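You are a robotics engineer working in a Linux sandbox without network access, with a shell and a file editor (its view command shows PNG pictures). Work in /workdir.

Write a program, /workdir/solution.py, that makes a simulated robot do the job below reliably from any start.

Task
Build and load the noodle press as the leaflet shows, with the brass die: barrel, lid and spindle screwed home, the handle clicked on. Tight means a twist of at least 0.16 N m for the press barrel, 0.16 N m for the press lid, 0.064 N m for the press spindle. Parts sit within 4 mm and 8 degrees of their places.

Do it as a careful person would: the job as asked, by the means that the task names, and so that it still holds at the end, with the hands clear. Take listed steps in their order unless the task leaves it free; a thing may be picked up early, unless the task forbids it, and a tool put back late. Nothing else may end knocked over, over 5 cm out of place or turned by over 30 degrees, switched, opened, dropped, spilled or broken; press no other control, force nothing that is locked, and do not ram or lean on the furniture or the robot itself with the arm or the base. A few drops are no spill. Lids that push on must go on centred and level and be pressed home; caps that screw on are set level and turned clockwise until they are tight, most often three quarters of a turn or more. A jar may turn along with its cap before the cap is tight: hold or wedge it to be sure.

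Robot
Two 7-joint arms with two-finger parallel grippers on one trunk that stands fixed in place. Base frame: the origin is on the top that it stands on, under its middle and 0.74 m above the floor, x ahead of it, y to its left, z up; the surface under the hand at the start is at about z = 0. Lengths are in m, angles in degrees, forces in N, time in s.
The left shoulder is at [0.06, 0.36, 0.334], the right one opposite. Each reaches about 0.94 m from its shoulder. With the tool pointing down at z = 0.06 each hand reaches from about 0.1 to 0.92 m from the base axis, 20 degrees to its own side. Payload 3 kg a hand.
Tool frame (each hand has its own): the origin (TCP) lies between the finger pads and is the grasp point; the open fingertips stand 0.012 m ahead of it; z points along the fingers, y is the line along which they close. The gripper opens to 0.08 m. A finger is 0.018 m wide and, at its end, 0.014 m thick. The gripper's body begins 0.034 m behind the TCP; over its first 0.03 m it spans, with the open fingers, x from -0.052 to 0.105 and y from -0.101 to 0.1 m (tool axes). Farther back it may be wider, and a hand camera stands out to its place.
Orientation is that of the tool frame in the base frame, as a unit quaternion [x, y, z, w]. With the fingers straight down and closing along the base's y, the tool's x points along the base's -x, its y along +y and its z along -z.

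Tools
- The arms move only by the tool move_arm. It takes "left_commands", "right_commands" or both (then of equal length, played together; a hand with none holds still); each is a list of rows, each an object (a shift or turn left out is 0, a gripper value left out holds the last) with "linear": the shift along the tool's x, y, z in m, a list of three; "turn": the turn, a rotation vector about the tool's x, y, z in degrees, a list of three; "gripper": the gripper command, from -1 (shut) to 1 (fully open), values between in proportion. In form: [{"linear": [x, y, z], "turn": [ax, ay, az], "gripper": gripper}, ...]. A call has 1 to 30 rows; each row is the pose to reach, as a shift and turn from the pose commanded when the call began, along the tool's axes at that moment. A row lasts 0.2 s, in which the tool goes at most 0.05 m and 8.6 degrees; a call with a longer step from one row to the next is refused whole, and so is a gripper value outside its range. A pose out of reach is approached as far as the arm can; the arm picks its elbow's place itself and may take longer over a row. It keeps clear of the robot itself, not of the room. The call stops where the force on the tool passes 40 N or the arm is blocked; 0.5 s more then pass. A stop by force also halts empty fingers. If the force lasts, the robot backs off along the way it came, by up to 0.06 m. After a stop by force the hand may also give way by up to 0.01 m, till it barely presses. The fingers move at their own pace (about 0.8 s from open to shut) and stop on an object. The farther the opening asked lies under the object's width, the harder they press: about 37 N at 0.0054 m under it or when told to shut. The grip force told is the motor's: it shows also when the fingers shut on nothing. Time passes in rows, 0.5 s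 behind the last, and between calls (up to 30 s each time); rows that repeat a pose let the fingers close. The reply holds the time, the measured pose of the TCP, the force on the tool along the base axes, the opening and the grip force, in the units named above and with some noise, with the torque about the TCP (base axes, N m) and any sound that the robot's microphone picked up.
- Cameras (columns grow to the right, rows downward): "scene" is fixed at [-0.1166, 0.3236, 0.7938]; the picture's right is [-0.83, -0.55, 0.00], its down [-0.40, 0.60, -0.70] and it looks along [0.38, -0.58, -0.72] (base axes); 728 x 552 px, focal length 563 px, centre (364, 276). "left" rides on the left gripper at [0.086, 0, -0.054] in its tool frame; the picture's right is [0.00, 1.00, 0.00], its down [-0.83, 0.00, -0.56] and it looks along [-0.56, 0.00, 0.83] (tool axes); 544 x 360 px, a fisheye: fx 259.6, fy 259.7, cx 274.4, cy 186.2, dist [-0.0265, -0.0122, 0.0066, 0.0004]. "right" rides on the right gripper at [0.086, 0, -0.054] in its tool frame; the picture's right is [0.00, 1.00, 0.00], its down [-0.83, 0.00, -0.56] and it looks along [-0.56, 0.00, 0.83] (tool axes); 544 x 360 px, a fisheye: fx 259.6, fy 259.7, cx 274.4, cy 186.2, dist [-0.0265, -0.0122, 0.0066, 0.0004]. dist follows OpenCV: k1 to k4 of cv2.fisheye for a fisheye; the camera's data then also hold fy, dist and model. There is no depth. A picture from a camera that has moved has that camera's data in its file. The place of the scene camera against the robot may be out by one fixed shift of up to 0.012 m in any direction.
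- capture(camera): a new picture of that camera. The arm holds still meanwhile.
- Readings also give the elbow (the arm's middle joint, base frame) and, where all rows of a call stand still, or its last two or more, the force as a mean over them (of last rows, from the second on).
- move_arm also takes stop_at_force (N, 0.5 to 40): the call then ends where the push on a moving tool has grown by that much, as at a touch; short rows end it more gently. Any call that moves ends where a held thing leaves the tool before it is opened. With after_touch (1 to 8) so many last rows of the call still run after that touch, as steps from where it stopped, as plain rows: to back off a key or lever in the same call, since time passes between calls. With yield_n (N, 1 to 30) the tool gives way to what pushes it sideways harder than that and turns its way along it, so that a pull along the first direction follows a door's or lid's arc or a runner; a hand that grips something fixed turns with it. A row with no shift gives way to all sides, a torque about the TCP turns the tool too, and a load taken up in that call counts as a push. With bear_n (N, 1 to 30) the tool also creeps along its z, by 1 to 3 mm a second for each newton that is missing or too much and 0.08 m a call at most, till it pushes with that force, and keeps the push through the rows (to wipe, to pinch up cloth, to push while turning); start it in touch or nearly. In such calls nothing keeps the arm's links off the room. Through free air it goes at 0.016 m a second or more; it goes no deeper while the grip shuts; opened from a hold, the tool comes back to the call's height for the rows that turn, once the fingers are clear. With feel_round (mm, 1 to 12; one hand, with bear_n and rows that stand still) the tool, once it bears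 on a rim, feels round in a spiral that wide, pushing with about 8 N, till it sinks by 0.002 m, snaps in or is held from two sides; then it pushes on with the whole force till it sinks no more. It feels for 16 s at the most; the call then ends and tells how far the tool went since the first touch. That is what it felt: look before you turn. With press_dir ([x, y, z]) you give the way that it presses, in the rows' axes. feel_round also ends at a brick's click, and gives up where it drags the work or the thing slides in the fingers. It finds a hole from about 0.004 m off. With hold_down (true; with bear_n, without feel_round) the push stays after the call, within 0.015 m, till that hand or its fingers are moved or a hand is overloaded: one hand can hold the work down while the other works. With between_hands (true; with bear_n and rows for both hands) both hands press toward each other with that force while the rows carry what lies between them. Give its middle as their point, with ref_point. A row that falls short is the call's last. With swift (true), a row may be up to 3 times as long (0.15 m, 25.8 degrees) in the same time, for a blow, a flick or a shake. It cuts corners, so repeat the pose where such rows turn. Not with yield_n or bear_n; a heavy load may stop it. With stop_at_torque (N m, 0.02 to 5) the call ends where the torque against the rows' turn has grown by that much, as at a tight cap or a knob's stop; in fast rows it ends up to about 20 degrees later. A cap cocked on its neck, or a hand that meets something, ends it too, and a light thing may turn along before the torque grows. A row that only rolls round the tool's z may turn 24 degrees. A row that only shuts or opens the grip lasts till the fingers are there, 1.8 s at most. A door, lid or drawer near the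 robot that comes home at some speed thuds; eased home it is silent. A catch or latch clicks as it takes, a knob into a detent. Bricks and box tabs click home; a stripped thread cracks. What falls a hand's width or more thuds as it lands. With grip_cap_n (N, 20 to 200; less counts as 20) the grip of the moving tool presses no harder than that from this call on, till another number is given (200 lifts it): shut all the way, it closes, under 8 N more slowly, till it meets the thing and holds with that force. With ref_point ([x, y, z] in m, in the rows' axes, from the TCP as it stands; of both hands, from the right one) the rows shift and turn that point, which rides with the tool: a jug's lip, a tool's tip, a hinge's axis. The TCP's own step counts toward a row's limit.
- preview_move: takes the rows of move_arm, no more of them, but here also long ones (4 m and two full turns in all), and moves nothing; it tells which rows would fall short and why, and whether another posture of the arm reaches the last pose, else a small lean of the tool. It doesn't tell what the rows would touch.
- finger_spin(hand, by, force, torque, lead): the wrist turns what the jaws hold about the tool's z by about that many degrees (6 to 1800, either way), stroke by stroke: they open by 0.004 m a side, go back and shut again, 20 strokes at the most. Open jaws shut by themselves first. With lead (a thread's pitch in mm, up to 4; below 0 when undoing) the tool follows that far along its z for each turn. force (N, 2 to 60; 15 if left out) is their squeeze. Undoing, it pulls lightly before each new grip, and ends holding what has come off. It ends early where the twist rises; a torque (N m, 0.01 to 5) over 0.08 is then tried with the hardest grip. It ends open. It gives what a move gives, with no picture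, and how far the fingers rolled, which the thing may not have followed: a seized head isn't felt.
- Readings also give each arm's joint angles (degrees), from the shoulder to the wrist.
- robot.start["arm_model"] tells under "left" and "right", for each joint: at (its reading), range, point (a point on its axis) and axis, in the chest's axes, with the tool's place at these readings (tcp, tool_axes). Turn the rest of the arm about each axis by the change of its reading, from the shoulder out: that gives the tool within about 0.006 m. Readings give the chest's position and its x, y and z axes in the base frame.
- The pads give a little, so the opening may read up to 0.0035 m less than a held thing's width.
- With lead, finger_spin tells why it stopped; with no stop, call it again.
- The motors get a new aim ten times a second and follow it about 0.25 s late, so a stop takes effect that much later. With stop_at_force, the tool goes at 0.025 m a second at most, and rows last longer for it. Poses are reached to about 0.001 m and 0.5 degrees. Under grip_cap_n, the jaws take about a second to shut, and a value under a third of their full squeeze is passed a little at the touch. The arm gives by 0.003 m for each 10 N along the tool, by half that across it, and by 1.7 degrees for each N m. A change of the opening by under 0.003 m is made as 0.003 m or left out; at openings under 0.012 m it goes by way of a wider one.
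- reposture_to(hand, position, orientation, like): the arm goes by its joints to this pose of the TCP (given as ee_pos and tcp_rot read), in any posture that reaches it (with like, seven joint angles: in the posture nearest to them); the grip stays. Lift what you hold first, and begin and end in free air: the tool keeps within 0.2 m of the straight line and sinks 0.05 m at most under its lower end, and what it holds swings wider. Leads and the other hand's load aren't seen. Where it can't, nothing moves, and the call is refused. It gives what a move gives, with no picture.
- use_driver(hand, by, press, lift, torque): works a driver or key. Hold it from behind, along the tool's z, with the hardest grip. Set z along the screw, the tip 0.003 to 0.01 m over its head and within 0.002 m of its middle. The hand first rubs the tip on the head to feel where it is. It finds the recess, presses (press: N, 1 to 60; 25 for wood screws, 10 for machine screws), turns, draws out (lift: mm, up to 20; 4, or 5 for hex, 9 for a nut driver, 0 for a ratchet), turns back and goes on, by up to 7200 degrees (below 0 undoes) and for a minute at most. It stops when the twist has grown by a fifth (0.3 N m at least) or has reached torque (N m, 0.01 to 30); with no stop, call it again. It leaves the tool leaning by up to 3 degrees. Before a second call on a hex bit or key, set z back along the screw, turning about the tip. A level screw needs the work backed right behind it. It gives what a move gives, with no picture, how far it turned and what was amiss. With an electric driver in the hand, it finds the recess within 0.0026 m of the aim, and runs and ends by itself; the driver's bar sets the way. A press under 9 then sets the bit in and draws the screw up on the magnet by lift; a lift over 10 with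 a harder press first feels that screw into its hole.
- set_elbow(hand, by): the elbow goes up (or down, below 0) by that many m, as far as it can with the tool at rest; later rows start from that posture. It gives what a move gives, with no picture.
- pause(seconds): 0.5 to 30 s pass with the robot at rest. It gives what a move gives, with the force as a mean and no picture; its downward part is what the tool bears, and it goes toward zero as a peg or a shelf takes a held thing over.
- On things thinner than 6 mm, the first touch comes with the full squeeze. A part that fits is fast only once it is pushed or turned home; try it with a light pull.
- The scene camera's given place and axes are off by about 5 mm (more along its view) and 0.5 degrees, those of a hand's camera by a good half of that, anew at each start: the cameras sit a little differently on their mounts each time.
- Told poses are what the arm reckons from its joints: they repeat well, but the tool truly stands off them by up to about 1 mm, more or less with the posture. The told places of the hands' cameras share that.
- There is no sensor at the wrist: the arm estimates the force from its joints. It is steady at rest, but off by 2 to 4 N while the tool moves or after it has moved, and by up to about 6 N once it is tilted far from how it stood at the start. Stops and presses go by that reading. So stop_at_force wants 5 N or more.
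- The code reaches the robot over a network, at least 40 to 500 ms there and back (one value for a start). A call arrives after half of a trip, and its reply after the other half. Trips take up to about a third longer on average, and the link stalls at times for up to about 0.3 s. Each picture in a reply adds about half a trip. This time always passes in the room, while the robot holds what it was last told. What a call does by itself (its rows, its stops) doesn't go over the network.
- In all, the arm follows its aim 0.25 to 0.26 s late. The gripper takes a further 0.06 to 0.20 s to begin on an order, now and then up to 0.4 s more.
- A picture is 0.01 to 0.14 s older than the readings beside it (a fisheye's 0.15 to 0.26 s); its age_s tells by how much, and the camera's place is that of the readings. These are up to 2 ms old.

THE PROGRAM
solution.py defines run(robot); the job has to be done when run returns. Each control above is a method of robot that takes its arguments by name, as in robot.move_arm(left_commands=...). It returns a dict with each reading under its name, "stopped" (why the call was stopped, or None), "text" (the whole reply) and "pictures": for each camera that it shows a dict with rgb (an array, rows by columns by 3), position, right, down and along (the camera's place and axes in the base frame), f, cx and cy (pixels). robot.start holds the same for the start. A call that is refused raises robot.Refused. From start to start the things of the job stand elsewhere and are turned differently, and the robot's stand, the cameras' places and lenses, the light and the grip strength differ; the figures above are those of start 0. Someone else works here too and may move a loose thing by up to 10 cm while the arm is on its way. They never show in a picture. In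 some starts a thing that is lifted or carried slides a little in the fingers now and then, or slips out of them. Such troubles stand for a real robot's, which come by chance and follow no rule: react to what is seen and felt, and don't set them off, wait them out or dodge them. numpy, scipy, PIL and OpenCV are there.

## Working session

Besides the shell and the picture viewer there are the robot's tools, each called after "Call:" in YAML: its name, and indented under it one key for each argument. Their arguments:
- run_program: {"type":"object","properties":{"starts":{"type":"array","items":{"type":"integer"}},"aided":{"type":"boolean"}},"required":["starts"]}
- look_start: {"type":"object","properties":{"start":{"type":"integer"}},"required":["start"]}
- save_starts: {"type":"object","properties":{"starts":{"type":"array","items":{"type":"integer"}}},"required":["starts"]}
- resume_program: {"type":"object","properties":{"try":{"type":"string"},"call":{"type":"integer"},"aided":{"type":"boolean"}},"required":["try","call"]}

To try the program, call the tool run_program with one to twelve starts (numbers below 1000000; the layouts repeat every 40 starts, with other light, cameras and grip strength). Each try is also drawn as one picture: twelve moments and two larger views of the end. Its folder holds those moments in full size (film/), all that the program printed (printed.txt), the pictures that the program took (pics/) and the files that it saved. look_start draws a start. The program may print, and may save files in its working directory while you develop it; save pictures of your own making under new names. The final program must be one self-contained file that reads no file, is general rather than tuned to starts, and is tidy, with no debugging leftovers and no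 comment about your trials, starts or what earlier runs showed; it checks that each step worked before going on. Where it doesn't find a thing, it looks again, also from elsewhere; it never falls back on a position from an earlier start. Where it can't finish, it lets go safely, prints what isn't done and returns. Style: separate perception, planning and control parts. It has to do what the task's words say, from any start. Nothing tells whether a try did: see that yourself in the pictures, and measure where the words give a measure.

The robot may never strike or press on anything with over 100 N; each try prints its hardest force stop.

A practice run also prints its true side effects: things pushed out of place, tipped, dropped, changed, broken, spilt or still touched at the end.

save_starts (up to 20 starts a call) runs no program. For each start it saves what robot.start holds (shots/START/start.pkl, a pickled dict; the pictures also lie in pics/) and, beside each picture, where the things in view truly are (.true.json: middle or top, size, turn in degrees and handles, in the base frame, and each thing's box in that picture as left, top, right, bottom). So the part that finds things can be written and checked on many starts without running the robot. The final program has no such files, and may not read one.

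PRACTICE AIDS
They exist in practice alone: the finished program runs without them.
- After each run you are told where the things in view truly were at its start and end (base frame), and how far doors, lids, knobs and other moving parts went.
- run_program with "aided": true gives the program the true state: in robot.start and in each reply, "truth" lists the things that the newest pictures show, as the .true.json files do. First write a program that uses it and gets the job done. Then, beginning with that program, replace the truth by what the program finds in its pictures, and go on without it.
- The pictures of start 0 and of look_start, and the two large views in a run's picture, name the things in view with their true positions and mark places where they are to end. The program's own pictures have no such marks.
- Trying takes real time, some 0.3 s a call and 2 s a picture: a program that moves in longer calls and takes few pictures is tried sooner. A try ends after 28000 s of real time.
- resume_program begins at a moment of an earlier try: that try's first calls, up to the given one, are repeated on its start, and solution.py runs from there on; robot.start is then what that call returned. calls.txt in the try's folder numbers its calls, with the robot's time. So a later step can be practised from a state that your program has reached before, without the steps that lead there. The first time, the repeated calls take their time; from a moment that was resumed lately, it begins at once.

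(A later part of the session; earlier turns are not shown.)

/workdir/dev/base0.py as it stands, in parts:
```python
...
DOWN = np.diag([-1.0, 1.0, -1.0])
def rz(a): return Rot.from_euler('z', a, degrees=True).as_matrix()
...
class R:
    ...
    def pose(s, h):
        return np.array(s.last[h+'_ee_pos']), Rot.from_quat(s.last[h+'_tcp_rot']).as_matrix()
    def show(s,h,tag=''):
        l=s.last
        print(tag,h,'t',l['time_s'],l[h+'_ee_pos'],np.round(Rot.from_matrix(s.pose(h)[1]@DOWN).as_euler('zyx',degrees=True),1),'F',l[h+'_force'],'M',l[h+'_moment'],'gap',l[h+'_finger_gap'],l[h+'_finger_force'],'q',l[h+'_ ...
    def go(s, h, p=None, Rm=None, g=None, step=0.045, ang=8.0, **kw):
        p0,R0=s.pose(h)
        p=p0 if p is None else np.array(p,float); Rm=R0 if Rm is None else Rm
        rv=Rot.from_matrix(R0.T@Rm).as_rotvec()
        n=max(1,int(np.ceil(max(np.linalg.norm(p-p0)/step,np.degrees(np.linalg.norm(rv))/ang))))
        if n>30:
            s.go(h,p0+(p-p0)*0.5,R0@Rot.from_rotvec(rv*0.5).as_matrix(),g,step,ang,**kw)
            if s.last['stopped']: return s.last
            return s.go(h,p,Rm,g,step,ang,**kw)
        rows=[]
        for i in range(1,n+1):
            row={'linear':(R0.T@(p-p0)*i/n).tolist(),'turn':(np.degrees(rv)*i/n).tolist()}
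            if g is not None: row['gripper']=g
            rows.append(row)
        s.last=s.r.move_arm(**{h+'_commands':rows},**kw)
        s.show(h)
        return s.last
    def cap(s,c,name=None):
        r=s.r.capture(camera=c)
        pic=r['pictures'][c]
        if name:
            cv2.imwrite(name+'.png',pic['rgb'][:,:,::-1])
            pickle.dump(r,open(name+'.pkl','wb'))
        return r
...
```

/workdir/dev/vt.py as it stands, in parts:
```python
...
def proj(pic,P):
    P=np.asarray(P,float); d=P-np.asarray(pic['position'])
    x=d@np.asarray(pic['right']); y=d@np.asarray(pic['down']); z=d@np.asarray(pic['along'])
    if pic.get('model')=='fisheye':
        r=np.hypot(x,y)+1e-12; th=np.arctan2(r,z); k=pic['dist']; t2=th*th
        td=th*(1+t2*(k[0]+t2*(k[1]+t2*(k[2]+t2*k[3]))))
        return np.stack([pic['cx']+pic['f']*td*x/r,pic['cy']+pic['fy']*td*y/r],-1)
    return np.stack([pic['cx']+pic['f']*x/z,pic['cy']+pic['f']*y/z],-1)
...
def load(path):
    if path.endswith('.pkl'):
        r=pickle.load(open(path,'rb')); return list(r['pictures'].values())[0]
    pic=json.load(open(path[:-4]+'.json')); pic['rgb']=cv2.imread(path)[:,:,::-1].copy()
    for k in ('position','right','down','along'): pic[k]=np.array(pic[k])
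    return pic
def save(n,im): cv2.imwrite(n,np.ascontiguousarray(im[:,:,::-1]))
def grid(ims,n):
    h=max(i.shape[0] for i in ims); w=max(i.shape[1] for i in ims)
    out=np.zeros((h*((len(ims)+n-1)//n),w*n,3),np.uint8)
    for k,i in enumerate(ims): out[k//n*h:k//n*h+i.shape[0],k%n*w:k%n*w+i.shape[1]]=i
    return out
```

```bash
cd /workdir; cut -c1-260 runs/003_start0/printed.txt | head -70; python3 -c "
import sys; sys.path.insert(0,'dev')
from vt import *
d='runs/003_start0/'
def crop(n,P,w=70,f=4):
    pic=load(d+n+'.pkl'); u,v=proj(pic,P).astype(int); im=cv2.copyMakeBorder(pic['rgb'],200,200,200,200,0)
    return cv2.resize(im[v+200-w:v+200+w,u+200-w:u+200+w][::-1,::-1],None,fx=f,fy=f,interpolation=cv2.INTER_CUBIC)
S=[0.31,-0.16,0.05];P=[0.353,-0.299,0.085]
save('v/a.png',grid([crop('st0b',S,95,3),crop('sttop',S,95,3),crop('stside',S,95,3),crop('sp1',P,57,5),crop('sptop',P,36,8),crop('spside',P,57,5),crop('lid0',[0.225,-0.331,0.03],57,5),crop('lidtop',[0.225,-0.331,0.03],57,5),crop('pis0',[0.14,-0.108,0.02],57,5)],3))
"
```

```text
 right t 1.4 [0.3997, -0.6002, 0.35] [0.  0.  0.1] F [1.4, 0.2, -0.2] M [-0.09, 0.09, -0.1] gap 0.0799 0.1 q [-26.4, -24.0, -8.1, 140.5, -3.6, 63.4, -32.2] STOP None
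 left t 3.2 [0.3499, -0.1238, 0.3303] [ 0.2 -0.2  0. ] F [1.2, -1.0, -0.1] M [0.03, -0.11, -0.11] gap 0.0799 0.0 q [41.2, 3.0, 18.2, 115.2, -1.3, 61.8, 60.2] STOP None
left hand would fall short: row 2, 3 (row 2: the arm would meet the other arm; short by 0.286 m and 0.0 degrees; no clear posture reaches the last pose from here) {'stopped': None, 'left hand would fall short': 'row 2, 3 (row 2: the arm would meet the other ar
left hand would fall short: row 2 (row 2: the arm would meet the robot's body; short by 0.0 m and 73.0 degrees; another posture of the arm reaches the last pose) {'stopped': None, 'left hand would fall short': "row 2 (row 2: the arm would meet the robot's body
 left t 5.5 [0.3089, -0.161, 0.1349] [-0.3  0.2  0.3] F [0.3, 0.1, -0.4] M [-0.05, -0.21, 0.07] gap 0.0799 0.0 q [46.7, 22.5, 17.8, 121.1, -10.9, 38.2, 71.5] STOP None
 left t 6.9 [0.3099, -0.1593, 0.0954] [ 0.2 -0.1 -0.2] F [0.9, -0.3, -0.9] M [-0.26, 0.01, 0.01] gap 0.0799 0.1 q [47.9, 27.0, 16.0, 121.4, -13.2, 32.9, 73.6] STOP None
 left t 9.7 [0.3105, -0.1598, 0.1344] [-60.3  -0.2  -0.1] F [-0.3, -0.6, -0.2] M [-0.06, -0.14, -0.19] gap 0.0799 0.0 q [35.7, 24.3, 28.7, 121.3, -18.6, 38.4, 16.7] STOP None
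 left t 11.1 [0.3097, -0.1603, 0.0957] [-60.1   0.5   0. ] F [0.7, 0.8, 0.2] M [-0.07, 0.0, -0.1] gap 0.0799 0.0 q [37.4, 29.2, 26.4, 120.5, -21.4, 35.1, 18.6] STOP None
 left t 13.8 [0.3095, -0.1599, 0.1349] [-1.197e+02 -5.000e-01 -1.000e-01] F [0.1, -0.5, -0.8] M [0.06, -0.24, -0.13] gap 0.0799 0.0 q [25.4, 27.4, 39.5, 120.7, -27.3, 40.5, -37.0] STOP None
 left t 15.2 [0.3097, -0.1602, 0.0952] [-1.202e+02  3.000e-01  1.000e-01] F [0.3, 0.8, 0.2] M [-0.12, 0.02, 0.1] gap 0.0799 0.1 q [27.8, 32.5, 36.1, 119.7, -30.9, 37.4, -35.2] STOP None
 left t 17.9 [0.3104, -0.1592, 0.1347] [-1.799e+02 -3.000e-01 -1.000e-01] F [-0.4, -0.7, -0.7] M [-0.15, -0.08, -0.02] gap 0.0799 0.0 q [15.4, 32.6, 49.9, 119.8, -36.8, 43.9, -91.2] STOP None
 left t 19.3 [0.3104, -0.1604, 0.0948] [179.9   0.3   0.2] F [0.5, -0.2, -0.7] M [-0.12, -0.3, -0.05] gap 0.0799 0.0 q [18.9, 37.3, 45.6, 118.6, -40.7, 41.3, -89.1] STOP None
 left t 22.1 [0.3092, -0.1603, 0.1348] [ 1.201e+02 -1.000e-01  1.000e-01] F [0.6, -0.3, -0.3] M [-0.02, -0.14, -0.01] gap 0.0799 0.1 q [7.9, 39.4, 59.0, 118.6, -46.3, 49.0, -145.4] STOP None
 left t 23.4 [0.3098, -0.1601, 0.095] [ 1.203e+02 -1.000e-01  1.000e-01] F [0.1, -0.8, 0.6] M [-0.11, -0.27, 0.17] gap 0.0799 0.0 q [11.5, 43.1, 54.0, 117.8, -50.5, 45.9, -143.1] STOP None
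 left t 27.6 [0.3102, -0.1591, 0.2052] [-120.1    0.2   -0.4] F [0.9, -1.0, -2.6] M [0.02, -0.13, -0.09] gap 0.0799 0.2 q [19.6, 19.7, 46.3, 120.0, -18.8, 47.4, -43.0] STOP None
 left t 31.5 [0.31, -0.1597, 0.2049] [ 0.  -0.2  0.2] F [0.4, -0.7, 0.9] M [0.14, -0.2, 0.0] gap 0.0799 0.0 q [37.4, 15.8, 27.8, 120.1, -10.4, 46.5, 71.6] STOP None
 left t 33.3 [0.3512, -0.1601, 0.1326] [-0.4 34.3  0.1] F [-0.2, 0.8, 0.4] M [0.11, 0.0, 0.15] gap 0.0799 0.0 q [24.9, 39.6, 32.9, 99.9, 7.9, 66.3, 50.3] STOP None
 left t 35.4 [0.3093, -0.1607, 0.2045] [ 0.3 -0.2 -0.1] F [0.5, 0.2, -0.6] M [-0.15, -0.15, -0.05] gap 0.0799 0.1 q [36.6, 15.9, 28.6, 120.2, -10.7, 46.1, 72.1] STOP None
 left t 37.1 [0.2643, -0.1598, 0.1286] [  0.1 -24.6   0.2] F [1.3, -1.7, 0.3] M [0.02, -0.16, 0.21] gap 0.0799 0.1 q [55.5, 20.1, 16.6, 126.8, -52.3, 37.5, 114.1] STOP None
 left t 39.1 [0.3097, -0.1599, 0.2059] [-0.3 -0.2 -0.2] F [-1.1, -0.7, 0.0] M [-0.05, -0.3, -0.07] gap 0.0799 0.1 q [37.1, 15.5, 28.1, 120.4, -10.4, 46.0, 71.2] STOP None
 left t 40.7 [0.3528, -0.2983, 0.1449] [0.3 0.  0.2] F [0.5, 0.4, 0.3] M [-0.25, -0.1, 0.04] gap 0.0799 0.0 q [49.0, 45.0, 22.2, 83.0, -18.9, 56.0, 76.3] STOP None
 left t 43.4 [0.3541, -0.2994, 0.1449] [-60.5  -0.2  -0.3] F [0.3, 0.1, -1.2] M [-0.13, -0.05, -0.05] gap 0.0799 0.0 q [42.2, 47.5, 31.6, 82.6, -27.5, 57.4, 19.8] STOP None
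 left t 46.2 [0.3535, -0.2991, 0.1452] [-1.2e+02  1.0e-01  1.0e-01] F [1.5, 0.3, 0.9] M [-0.21, -0.12, 0.05] gap 0.0799 0.1 q [35.5, 51.6, 41.8, 81.5, -36.7, 61.0, -35.5] STOP None
 left t 48.2 [0.3523, -0.3216, 0.1493] [-103.    -1.8   18.8] F [0.1, 0.1, -0.1] M [-0.04, 0.05, 0.06] gap 0.0799 0.0 q [59.4, 71.3, 30.5, 33.0, -35.7, 97.6, -27.5] STOP None
 left t 50.0 [0.3532, -0.2981, 0.1941] [-90.2  -0.4  -0.1] F [-1.2, 0.3, -0.1] M [-0.11, -0.3, -0.06] gap 0.0799 0.0 q [36.3, 46.4, 40.8, 81.5, -32.2, 63.9, -7.6] STOP None
 left t 51.6 [0.3527, -0.2714, 0.16] [-89.9   0.1 -24.7] F [1.7, -1.8, 0.3] M [0.18, -0.08, -0.25] gap 0.0799 0.0 q [22.0, 41.4, 43.4, 108.7, -35.5, 21.2, -6.1] STOP None
 left t 53.6 [0.3535, -0.2979, 0.1945] [-89.8   0.6  -0. ] F [0.7, -0.4, -1.9] M [-0.06, -0.15, -0.18] gap 0.0799 0.1 q [36.4, 46.4, 40.4, 81.1, -30.9, 64.0, -8.2] STOP None
 left t 55.9 [0.2455, -0.3256, 0.1819] [-90.1  -0.3  -0. ] F [2.0, -0.2, -0.2] M [-0.04, 0.22, -0.16] gap 0.0799 0.1 q [27.4, 69.6, 76.1, 82.1, -67.9, 80.0, 14.9] STOP None
 left t 56.9 [0.2459, -0.3255, 0.1819] [-90.2  -0.2  -0. ] F [2.4, -0.1, -0.2] M [-0.04, 0.22, -0.12] gap 0.0799 0.0 q [27.3, 69.7, 76.1, 82.1, -67.8, 79.9, 14.8] STOP None
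 left t 58.2 [0.2459, -0.3255, 0.182] [-90.2  -0.2  -0. ] F [2.5, -0.2, -0.2] M [-0.04, 0.22, -0.12] gap 0.0799 0.0 q [27.3, 69.7, 76.1, 82.1, -67.8, 79.9, 14.8] STOP None
 left t 59.5 [0.2459, -0.3255, 0.182] [-90.2  -0.2  -0. ] F [2.3, -0.1, -0.3] M [-0.04, 0.21, -0.11] gap 0.0799 0.0 q [27.3, 69.7, 76.1, 82.1, -67.8, 79.9, 14.8] STOP None
 left t 61.9 [0.1902, -0.1082, 0.1695] [-1.502e+02 -1.000e-01 -4.000e-01] F [0.5, -0.7, 0.0] M [0.21, -0.15, -0.13] gap 0.0799 0.2 q [-10.5, 68.3, 90.2, 133.8, -74.3, 75.1, -28.8] STOP None
 left t 63.0 [0.1403, -0.1079, 0.099] [-1.499e+02 -1.000e-01  4.000e-01] F [0.3, 0.0, -1.2] M [-0.08, -0.05, 0.1] gap 0.0799 0.0 q [-2.4, 70.1, 80.8, 135.1, -81.6, 70.1, -20.4] STOP None
 left t 65.8 [0.2999, 0.0009, 0.3] [-90.    0.2  -0.1] F [-0.1, -0.9, 0.9] M [-0.09, -0.13, 0.04] gap 0.0799 0.0 q [-41.1, 64.1, 111.8, 137.6, -56.8, 84.2, 9.9] STOP None
time_s: 68.2
left_ee_pos: [0.4495, 0.2999, 0.3503]
left_tcp_rot: [-0.001, 1.0, -0.002, 0.001]
left_force: [-0.3, -1.0, 0.4]
left_moment: [0.05, -0.21, -0.09]
left_finger_gap: 0.0799
left_finger_force: 0.0
left_joint angles: [-93.4, 66.9, 121.8, 139.2, -51.3, 90.9, 53.0]
left_elbow: [0.1139, 0.637, 0.498]
right_ee_pos: [0.3997, -0.5998, 0.35]
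right_tcp_rot: [0.0, 1.0, 0.0, 0.0]
right_force: [0.9, 0.1, -0.8]
right_moment: [0.04, 0.06, 0.0]
right_finger_gap: 0.0799
right_finger_force: 0.0
right_joint angles: [-26.4, -24.0, -8.2, 140.6, -3.7, 63.3, -32.2]
right_elbow: [0.0063, -0.346, 0.6561]
chest position: [0.0001, 0.0001, 0.334]
chest axes: [[1.0, 0.0003, 0.0], [-0.0003, 1.0, 0.0], [0.0, 0.0, 1.0]]
time_s: 72.5
left_ee_pos: [0.4498, 0.2996, 0.3502]
left_tcp_rot: [0.0, 1.0, -0.002, 0.0]
left_force: [-0.3, -0.9, 0.4]
left_moment: [0.05, -0.26, -0.01]
left_finger_gap: 0.0799
left_finger_force: 0.1
left_joint angles: [-93.3, 66.9, 121.8, 139.1, -51.3, 90.9, 52.9]
left_elbow: [0.1139, 0.637, 0.498]
right_ee_pos: [0.2288, -0.4868, 0.1197]
right_tcp_rot: [-0.002, 1.0, -0.002, 0.001]
right_force: [0.3, 0.1, -0.3]
right_moment: [0.08, -0.01, -0.03]
right_finger_gap: 0.0799
right_finger_force: 0.1
right_joint angles: [53.4, -18.1, -76.4, 163.4, 137.9, -27.1, -163.7]
right_elbow: [0.0772, -0.4721, 0.6398]
```

View /workdir/v/a.png

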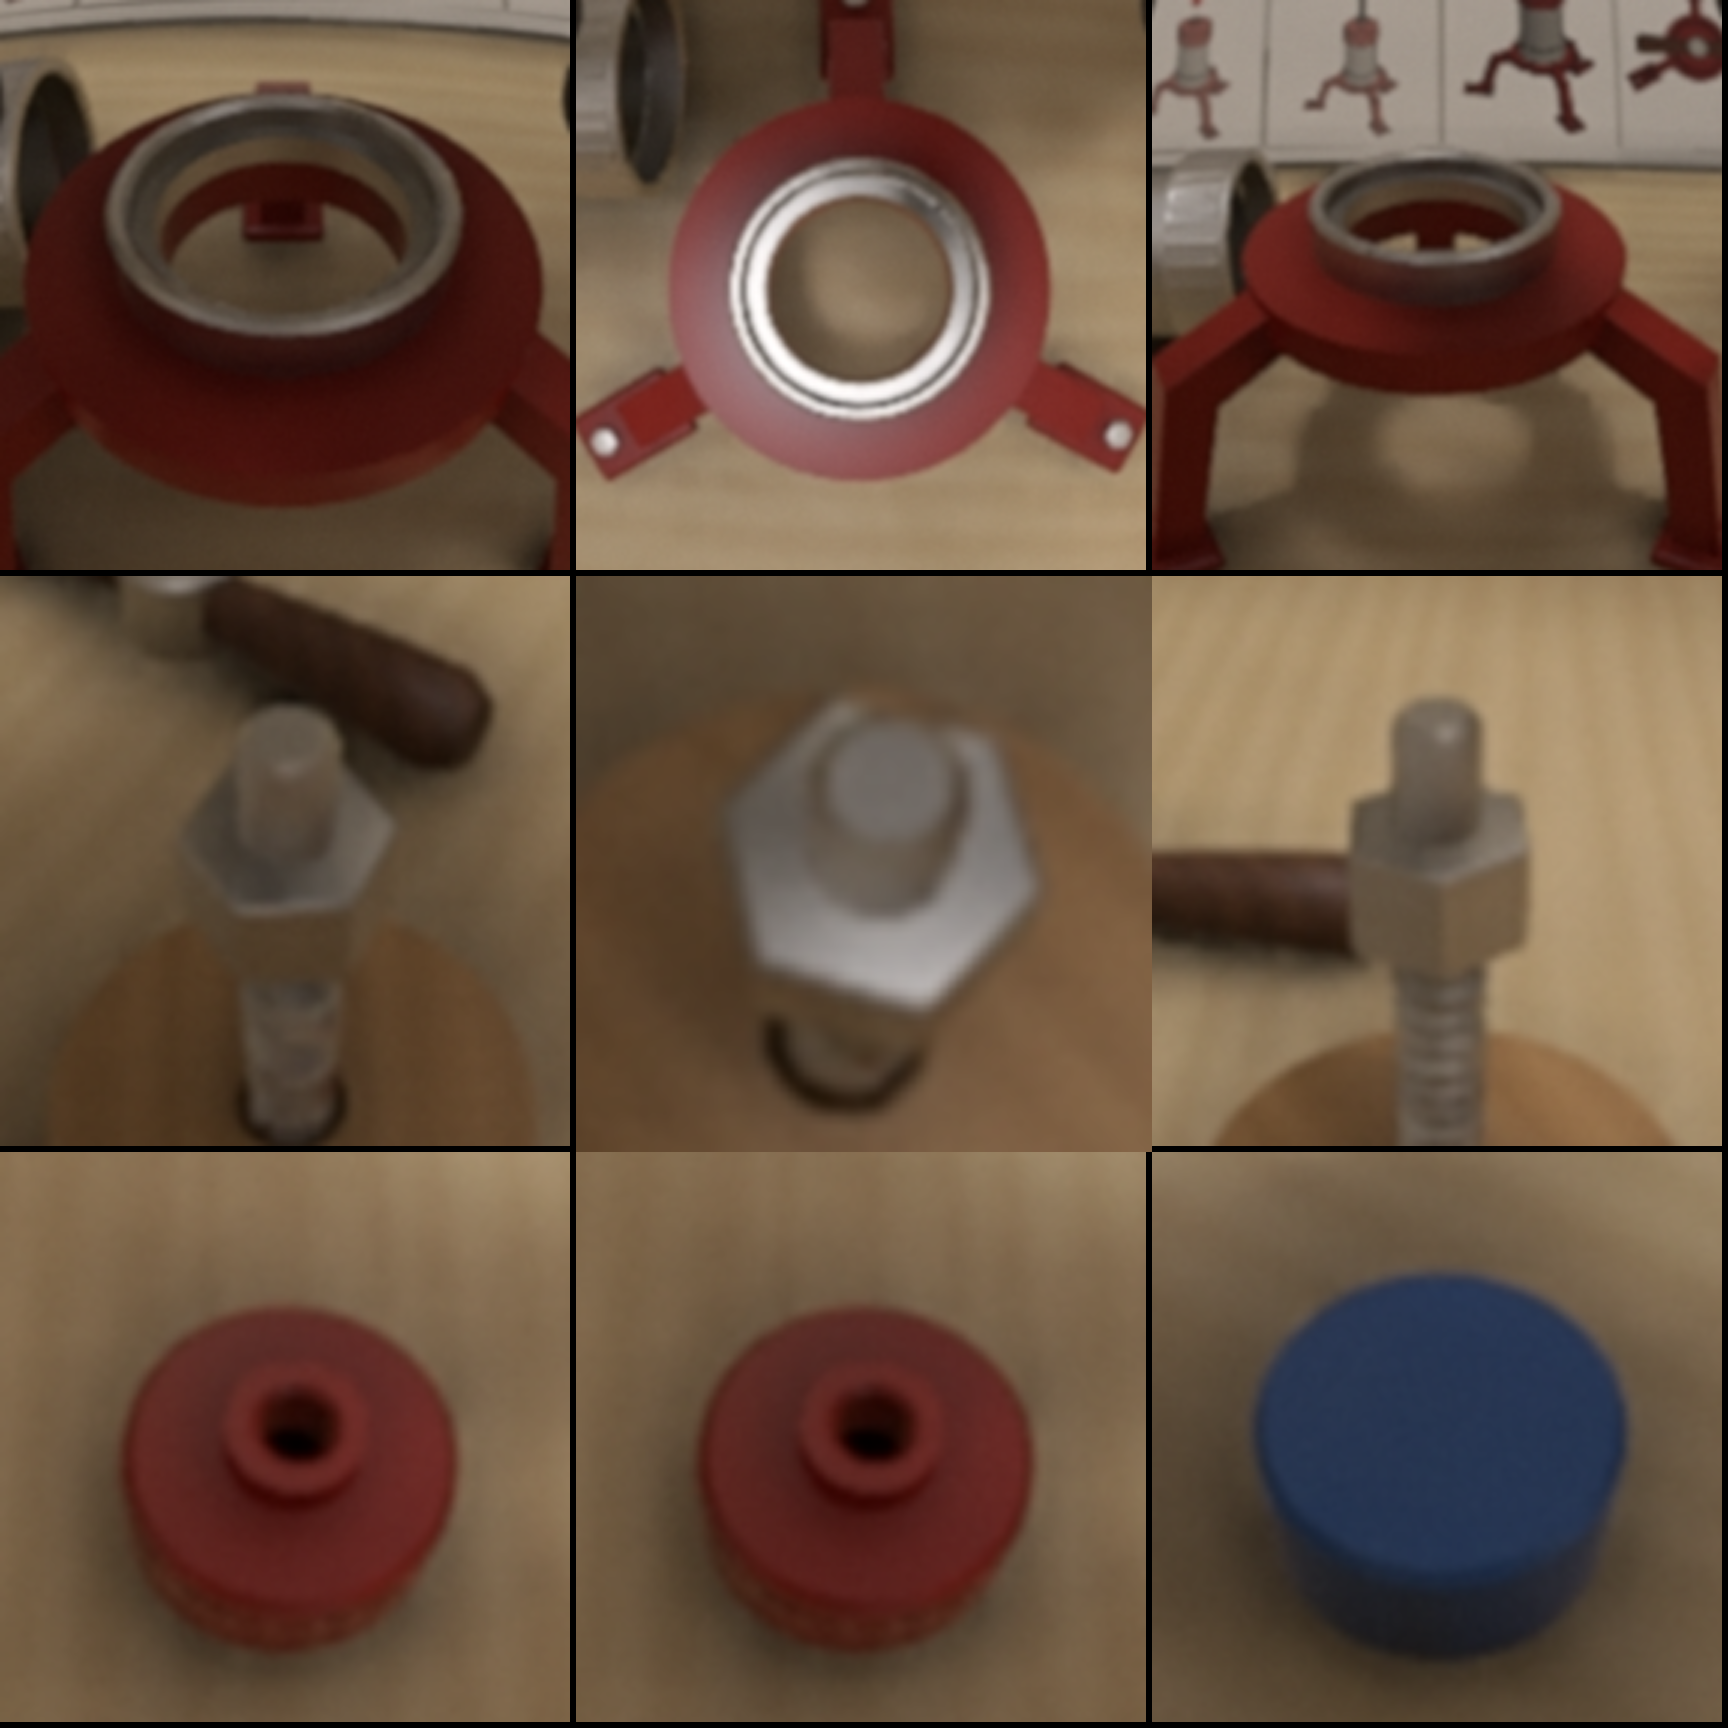

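```bash
cd /workdir; cat > dev/fit0.py <<'EOF'
import sys; sys.path.insert(0,'/workdir/dev')
import numpy as np, cv2
from vt import *
from scipy.spatial.transform import Rotation as Rot
from scipy.optimize import least_squares
np.set_printoptions(precision=4,suppress=True,linewidth=160)
def corrected(pic,c):
    R=np.stack([pic['right'],pic['down'],pic['along']],1); R=Rot.from_matrix(R).as_matrix()
    p=dict(pic); p['position']=pic['position']+R@c[:3]; R=R@Rot.from_rotvec(c[3:6]).as_matrix()
    p['right'],p['down'],p['along']=R.T
    return p
def lin(pic):
    if 'lin' not in pic: pic['lin']=cv2.GaussianBlur((pic['rgb'].astype(np.float32)/255)**1.0,(0,0),0.6)
    return pic['lin']
def edges(pic,p,n,w,feat=None):
    s=np.arange(-w-1,w+1.01,0.5); q=(p[:,None]+s[None,:,None]*n[:,None]).astype(np.float32)
    im=lin(pic)
    v=cv2.remap(im,q[...,0],q[...,1],cv2.INTER_CUBIC,borderMode=cv2.BORDER_REPLICATE)
    if feat is not None: v=feat(v)
    g=np.linalg.norm(v[:,2:]-v[:,:-2],axis=-1); s=s[1:-1]
    k=np.argmax(g[:,1:-1],1)+1; i=np.arange(len(p)); a,b,c=g[i,k-1],g[i,k],g[i,k+1]
    ok=(b>=a)&(b>=c)
    off=s[k]+0.5*np.clip(0.5*(a-c)/np.minimum(a-2*b+c,-1e-9),-1,1)
    return p+off[:,None]*n,b*ok
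def circ(c,r,z,ph): return np.stack([c[0]+r*np.cos(ph),c[1]+r*np.sin(ph),z+0*ph],-1)
def draw(pic,pts,f=4,cols=None):
    im=cv2.resize(pic['rgb'],None,fx=f,fy=f,interpolation=cv2.INTER_CUBIC)
    for j,p in enumerate(pts):
        for u,v in p: cv2.circle(im,(int(round((u+.5)*f-.5)),int(round((v+.5)*f-.5))),1,[(0,255,0),(255,255,0),(0,255,255),(255,0,255)][j%4],-1)
    return im
EOF
cat > dev/t1.py <<'EOF'
from fit0 import *
d='runs/003_start0/'
names=[f'st{i}{a}' for i in range(5) for a in 'ab']+['sttop','stside']
pics=[load(d+n+'.pkl') for n in names]
# x: cam6, cx,cy, zneck,rneck, zpt,zpb,rp
x=np.array([0,0,0,0,0,0,0.31,-0.16,0.068,0.0255,0.060,0.050,0.042])
def model(x,pic,az,dph=0):
    pc=corrected(pic,x[:6]); out=[]
    ph=np.radians(np.arange(0,360,4.0)); rel=np.cos(ph-az)
    leg=np.abs((np.degrees(ph)+60)%120-60)<16
    out.append(circ(x[6:8],x[9],x[8],ph[rel<0.2]+dph))
    out.append(circ(x[6:8],x[12],x[10],ph[(rel<0.15)&~leg&(rel>-0.6)]+dph))
    out.append(circ(x[6:8],x[12],x[11],ph[(rel>0.6)&~leg]+dph))
    return proj(pc,np.vstack(out))
az=[np.arctan2(p['position'][1]+0.16,p['position'][0]-0.31) for p in pics]
for w in [12,8,5,3,2,2,1.5]:
    obs=[]
    for p,a in zip(pics,az):
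        u=model(x,p,a); t=model(x,p,a,1e-3)-u; t/=np.linalg.norm(t,axis=1)[:,None]; n=t[:,::-1]*[1,-1]
        e,s=edges(p,u,n,w,lambda v:(v[...,:1]-v[...,1:2])/(v.sum(-1,keepdims=True)+.05)); obs.append((e,n,s>0.01))
    def res(x): return np.concatenate([(((model(x,p,a)-e)*n).sum(1))[ok] for p,a,(e,n,ok) in zip(pics[:10]+pics[11:],az[:10]+az[11:],obs[:10]+obs[11:])])
    r=least_squares(res,x,loss='cauchy',f_scale=w/4,x_scale=[1e-3]*13); x=r.x
    print(w,x*1000,np.median(np.abs(r.fun)))
np.save('v/x3.npy',x)
ims=[draw(pics[i],[model(x,pics[i],az[i]),obs[i][0]],3)[200:900,450:1200] for i in (0,1,3,7,10,11)]
save('v/a.png',grid(ims,3))
EOF
python3 dev/t1.py
```

```text
12 [  -1.5553    2.6233    1.2752    6.2361   12.5383  -21.2688  309.0353 -159.6011   73.123    26.2593   63.7469   54.2242   39.9375] 0.562755982547049
8 [  -1.0065    2.2218    3.6354    8.3416    9.2826  -14.923   309.0056 -159.628    71.2904   26.197    61.8824   53.6951   39.8424] 0.5493880995832553
5 [  -1.1127    2.4865    3.8915    8.4568   10.2246  -14.3758  308.9971 -159.623    71.5482   26.0866   62.0926   54.0943   39.7264] 0.4832634680867879
3 [  -1.234     2.6806    2.962     5.7133   11.2796  -14.2015  309.0007 -159.6454   72.632    26.0762   63.0369   54.8307   39.7645] 0.42827746324459653
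2 [  -1.2284    2.592     2.8048    4.3251   11.5835  -11.945   308.9964 -159.6738   72.8576   26.0591   63.0914   54.9737   39.7901] 0.4005621069463759
2 [  -1.0949    2.482     2.8362    3.9481   10.7376  -10.5473  309.0068 -159.6836   72.7804   26.0603   62.9559   54.9445   39.842 ] 0.3968597062240128
1.5 [  -0.8849    2.5019    2.8782    3.968     9.7061   -7.0228  309.0134 -159.7175   72.8074   26.0471   62.7905   54.9784   39.8433] 0.3518837269837687
```

View /workdir/v/a.png

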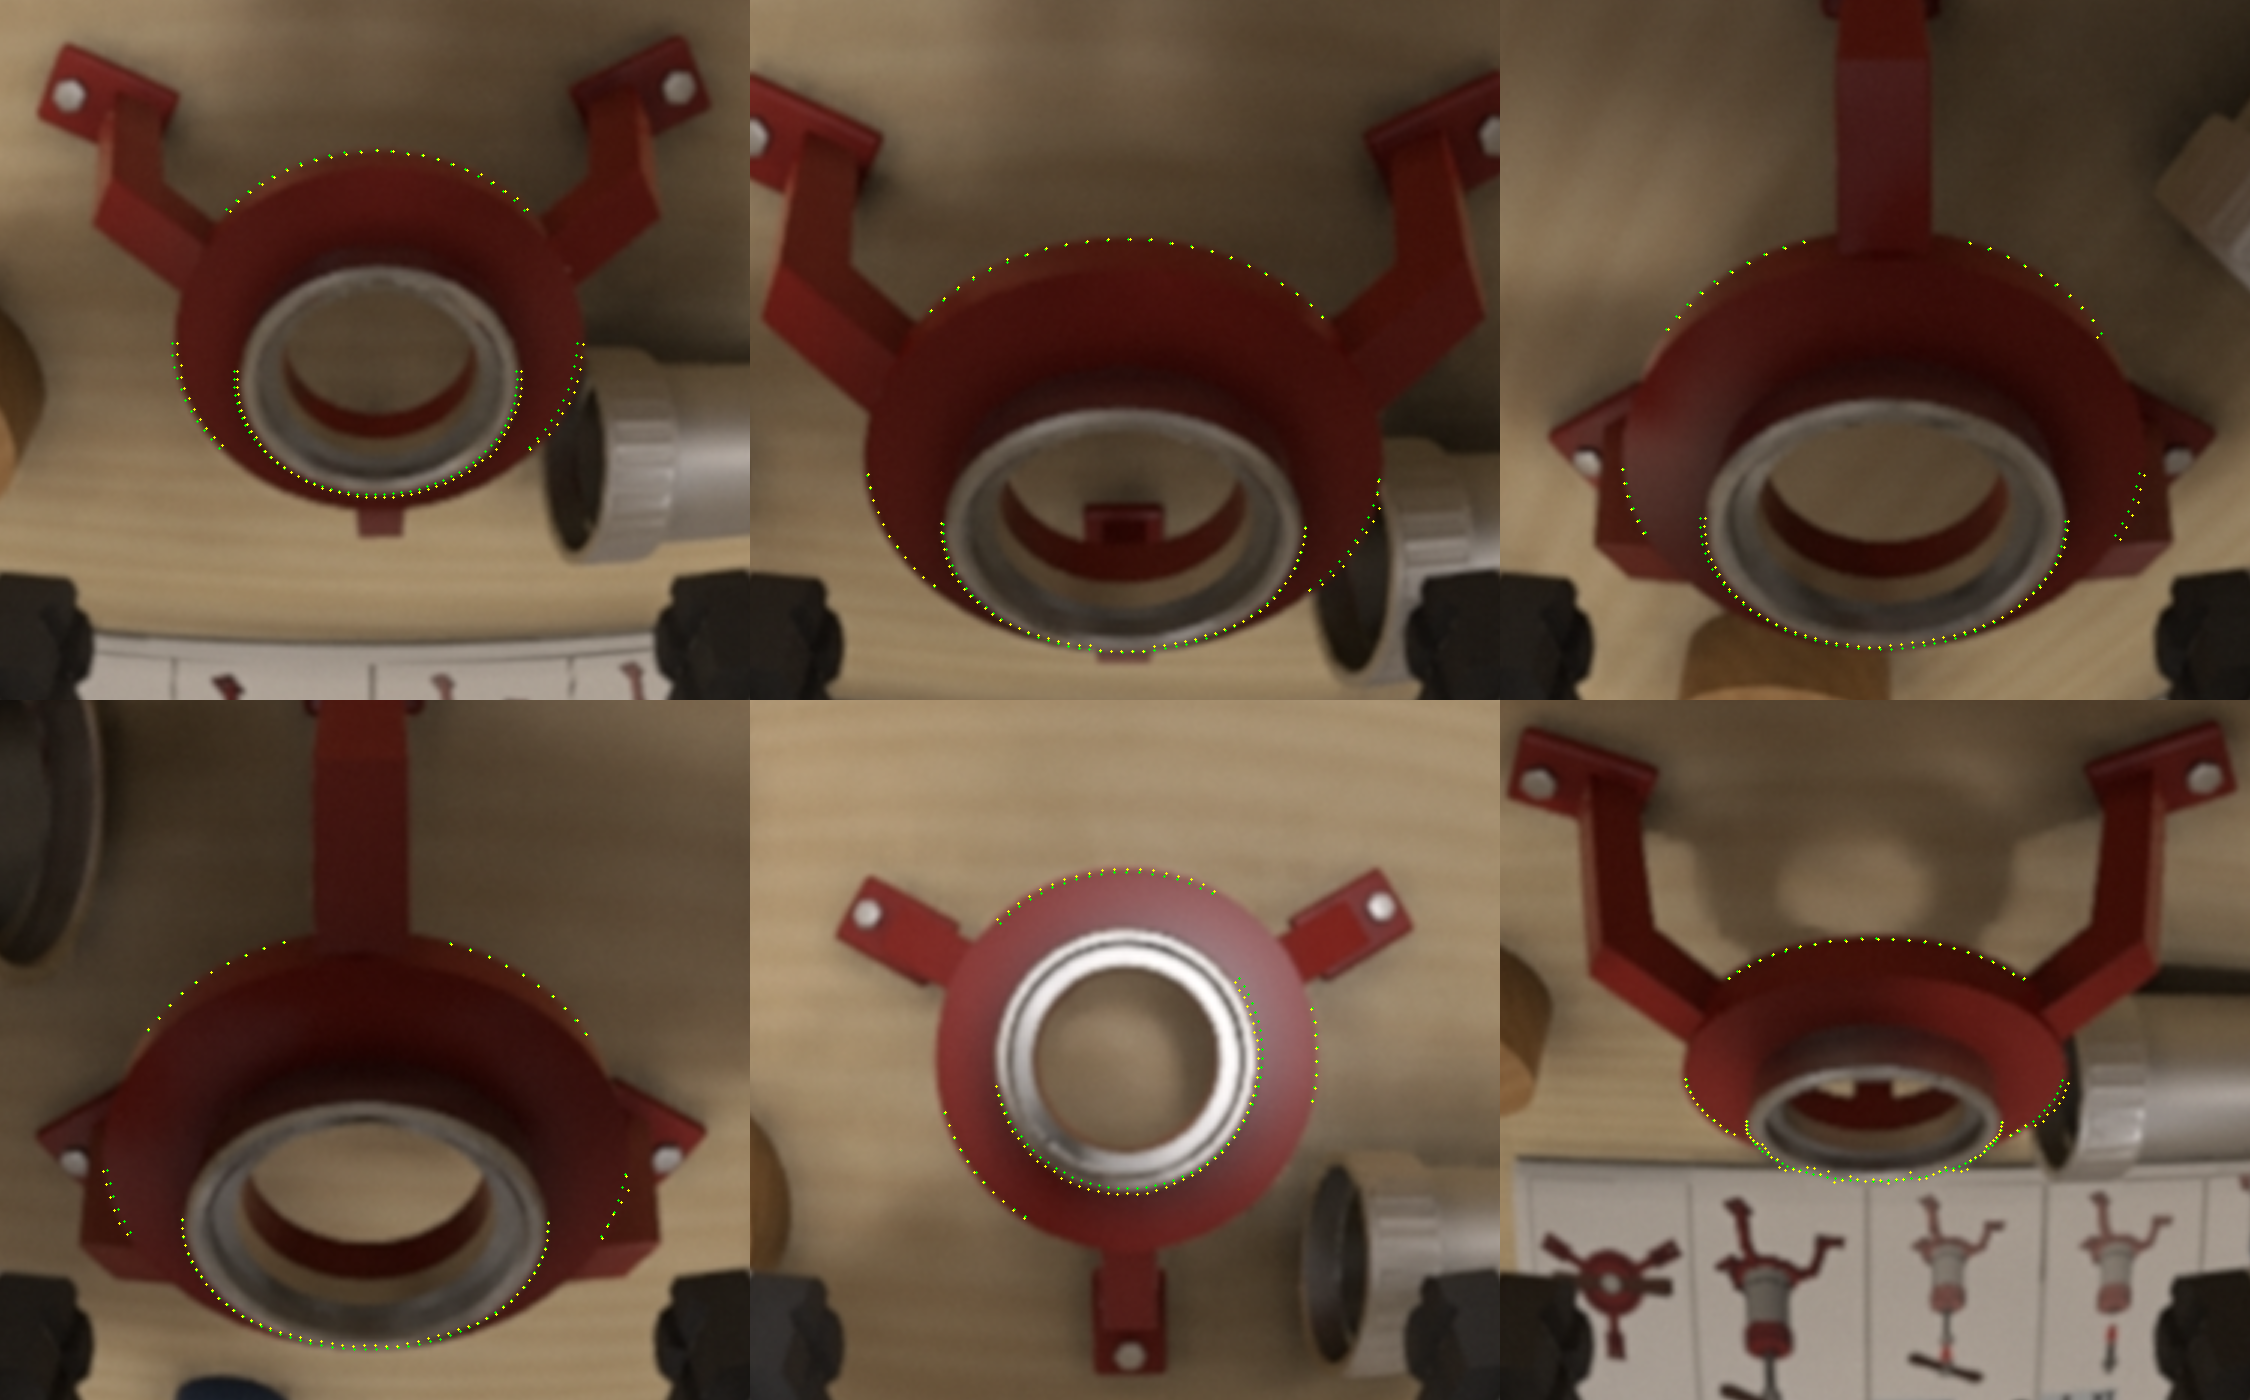

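```bash
cd /workdir; python3 - <<'EOF'
s=open('dev/base0.py').read()
s=s.replace("""    def go(s, h, p=None, Rm=None, g=None, step=0.045, ang=8.0, **kw):""","""    def go(s, h, p=None, Rm=None, g=None, step=0.045, ang=8.0, hold=1, **kw):""")
s=s.replace("if n>30:","if n+hold>30:").replace("g,step,ang,**kw)","g,step,ang,hold,**kw)")
s=s.replace("        s.last=s.r.move_arm(**{h+'_commands':rows},**kw)","        rows+=[rows[-1]]*hold\n        s.last=s.r.move_arm(**{h+'_commands':rows},**kw)")
s=s.replace("np.round(Rot.from_matrix(s.pose(h)[1]@DOWN).as_euler('zyx',degrees=True),1)","np.round(Rot.from_matrix(s.pose(h)[1]@DOWN).as_euler('ZYX',degrees=True),1).tolist()")
s=s.replace(""",'q',l[h+'_joint angles'],'STOP',l['stopped'])""",""",'STOP',l['stopped'],{k:v for k,v in l.items() if not k.startswith(('left_','right_','chest')) and 'joints allow' not in k and k not in('stopped','text','time_s','truth','pictures','arm_model')})""")
s+='''
    def raw(s,h,rows,tag='',**kw):
        s.last=s.r.move_arm(**{h+'_commands':rows},**kw); s.show(h,tag); return s.last
    def fine(s,h,p,Rm,**kw):
        s.go(h,p,Rm,**kw)
        for i in range(2):
            p0,R0=s.pose(h)
            if np.linalg.norm(p0-p)<0.0003: break
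            s.go(h,p,Rm)
    def grip(s,h,w,**kw):
        return s.raw(h,[{'gripper':max(-1,min(1,w/0.04-1))}],'grip',**kw)
    def true(s,name,cam='scene'):
        t=s.r.capture(camera=cam)['truth']
        for a in t:
            if name in a['name']: print('TRUE',a); return a
def G(w): return max(-1,min(1,w/0.04-1))
'''
open('dev/base0.py','w').write(s)
EOF
cat dev/base0.py > solution.py; cat >> solution.py <<'EOF'
def run(robot):
    r=R(robot); h='left'
    r.go('right',[0.4,-0.6,0.35],DOWN)
    r.go(h,[0.35,-0.1,0.33],DOWN,hold=0)
    for i in range(3): r.raw(h,[{}],'hold')
    for d in [0.0003,0.0003,-0.0003,0.0006,-0.001,0.002,-0.002]:
        r.raw(h,[{'linear':[d,0,0]}],f'x{d}')
    for d in [0.3,0.3,-0.3,-0.3]:
        r.raw(h,[{'turn':[d,0,0]}],f'rx{d}')
    for d in [0.04,-0.04,0.04,-0.04]:
        r.raw(h,[{'linear':[d,0,0]}]*3,f'x{d}')
    D=np.array([0.134,0.054,0.0]); Rm=rz(-180+10)@DOWN
    r.go(h,[0.25,0.0,0.2],rz(-90)@DOWN)
    r.go(h,D+[0,0,0.12],Rm); r.cap(h,'die0')
    r.fine(h,D+[0,0,0.04],Rm,g=G(0.065));r.cap(h,'die1')
    r.go(h,D+[0,0,0.0],Rm,stop_at_force=6)
    r.cap(h,'die2')
    r.raw(h,[{'linear':[0,0,-0.002]}])
    r.grip(h,0); r.cap(h,'die3')
    r.go(h,D+[0,0,0.15],Rm); r.cap(h,'die4')
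    r.true('die')
    S=np.array([0.3090,-0.1597,0.072])
    r.go(h,S+[0,0,0.08],rz(-120)@DOWN); r.cap(h,'die5')
    r.fine(h,S+[0,0,0.025],rz(-120)@DOWN); r.cap(h,'die6')
    r.true('die')
    r.go(h,S+[0,0,-0.005],rz(-120)@DOWN,stop_at_force=6); r.cap(h,'die7')
    r.true('die')
    r.grip(h,0.06)
    r.go(h,S+[0,0,0.08],rz(-120)@DOWN); r.cap(h,'die8')
    r.true('die',h)
EOF
```

```text
(no output)
```

Call:
run_program:
  starts: [0]
  aided: true

```text
start 0: the program ran to its end; ended at 53 s after 48 calls; force stops 2, the hardest at 40 N; side effects: none; picture: runs/004_start0/film.png
truly, at the start (base frame, m): brass vermicelli die middle [0.134, 0.054, 0.007], turned -128.0 degrees; rice dough roll middle [0.38, 0.066, 0.034], turned 111.0 degrees; press piston middle [0.14, -0.108, 0.012], turned 167.0 degrees; press barrel middle [0.367, -0.062, 0.027], turned 86.0 degrees; press lid middle [0.225, -0.331, 0.019], turned 156.0 degrees; press spindle middle [0.353, -0.299, 0.056], turned -58.0 degrees; press handle middle [0.439, -0.402, 0.012], turned 172.0 degrees; leaflet middle [0.583, -0.124, 0.133], turned -91.0 degrees; dough saucer middle [0.38, 0.066, 0.007], turned 111.0 degrees; spindle block middle [0.353, -0.299, 0.015], turned 122.0 degrees
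truly, at the end (base frame, m): brass vermicelli die middle [0.31, -0.16, 0.074], turned -78.0 degrees; rice dough roll middle [0.38, 0.066, 0.034], turned 111.0 degrees; press piston middle [0.14, -0.108, 0.012], turned 167.0 degrees; press barrel middle [0.367, -0.062, 0.027], turned 86.0 degrees; press lid middle [0.225, -0.331, 0.019], turned 156.0 degrees; press spindle middle [0.353, -0.299, 0.056], turned -58.0 degrees; press handle middle [0.439, -0.402, 0.012], turned 172.0 degrees; spindle block middle [0.353, -0.299, 0.015], turned 122.0 degrees; leaflet middle [0.583, -0.124, 0.133], turned -91.0 degrees; dough saucer middle [0.38, 0.066, 0.007], turned 111.0 degrees; steel ribbon die middle [0.26, 0.08, 0.007], turned -90.0 degrees
the measured one'}
 left t 36.6 [0.1344, 0.0535, 0.0145] [-170.0, -0.5, -0.0] F [0.1, -0.3, -1.2] M [0.01, -0.06, -0.09] gap 0.0651 0.1 STOP None {'stops so far': '1, the hardest at 40 N'}
grip left t 38.5 [0.1342, 0.0536, 0.0143] [-170.0, -0.6, -0.2] F [0.1, -0.2, -1.0] M [0.02, -0.07, -0.11] gap 0.0432 36.9 STOP None {'stops so far': '1, the hardest at 40 N'}
 left t 40.7 [0.1335, 0.0554, 0.1495] [-170.0, 0.1, -0.1] F [-0.1, 0.7, -1.6] M [-0.02, 0.03, -0.22] gap 0.0432 37.1 STOP None {'stops so far': '1, the hardest at 40 N'}
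TRUE {'name': 'brass vermicelli die', 'centre': [0.134, 0.055, 0.143], 'size': [0.044, 0.044, 0.014], 'yaw': -128.0, 'tilt': 1, 'foot_top_z': [0.135, 0.15]}
 left t 43.9 [0.3095, -0.1603, 0.1534] [-120.1, -0.3, -0.0] F [0.3, 0.0, -1.6] M [0.02, -0.12, 0.01] gap 0.0432 36.8 STOP None {'stops so far': '1, the hardest at 40 N'}
 left t 45.7 [0.3089, -0.1599, 0.0975] [-120.1, -0.3, -0.0] F [0.3, -0.5, -2.6] M [0.11, -0.15, 0.07] gap 0.0432 37.1 STOP None {'stops so far': '1, the hardest at 40 N'}
 left t 46.9 [0.3088, -0.1599, 0.097] [-119.6, 0.3, 0.2] F [0.6, -0.2, -2.7] M [-0.05, -0.28, 0.09] gap 0.0432 36.9 STOP None {'stops so far': '1, the hardest at 40 N'}
TRUE {'name': 'brass vermicelli die', 'centre': [0.308, -0.16, 0.09], 'size': [0.044, 0.044, 0.014], 'yaw': -77.0, 'tilt': 1, 'foot_top_z': [0.082, 0.097]}
 left t 49.2 [0.3101, -0.1598, 0.0842] [-120.1, 0.3, 0.2] F [-0.3, -0.6, -2.1] M [0.05, -0.05, 0.01] gap 0.0432 36.8 STOP stopped in row 1 (left hand): the force on the tool passed its limit at 40 N (the readings are from after the stop); the commanded pose is now the measured one {'stops so far': '2, the hardest at 40 N', 'stopped in row 1 (left hand)': 'the force on the tool passed its limit at 40 N (the readings are from after the stop); the commanded pose is now the measured one'}
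TRUE {'name': 'brass vermicelli die', 'centre': [0.31, -0.16, 0.077], 'size': [0.044, 0.044, 0.014], 'yaw': -78.0, 'tilt': 0, 'foot_top_z': [0.07, 0.085]}
grip left t 51.2 [0.3103, -0.1599, 0.0846] [-120.1, 0.3, 0.2] F [-0.3, -0.8, -0.7] M [-0.03, -0.1, 0.04] gap 0.0602 0.0 STOP None {'stops so far': '2, the hardest at 40 N'}
 left t 52.6 [0.3089, -0.1594, 0.1515] [-120.1, -0.3, 0.2] F [0.6, -1.0, -0.5] M [-0.11, -0.1, 0.06] gap 0.0602 0.0 STOP None {'stops so far': '2, the hardest at 40 N'}
TRUE {'name': 'brass vermicelli die', 'centre': [0.31, -0.16, 0.074], 'size': [0.044, 0.044, 0.014], 'yaw': -78.0, 'tilt': 0, 'foot_top_z': [0.067, 0.081]}
```

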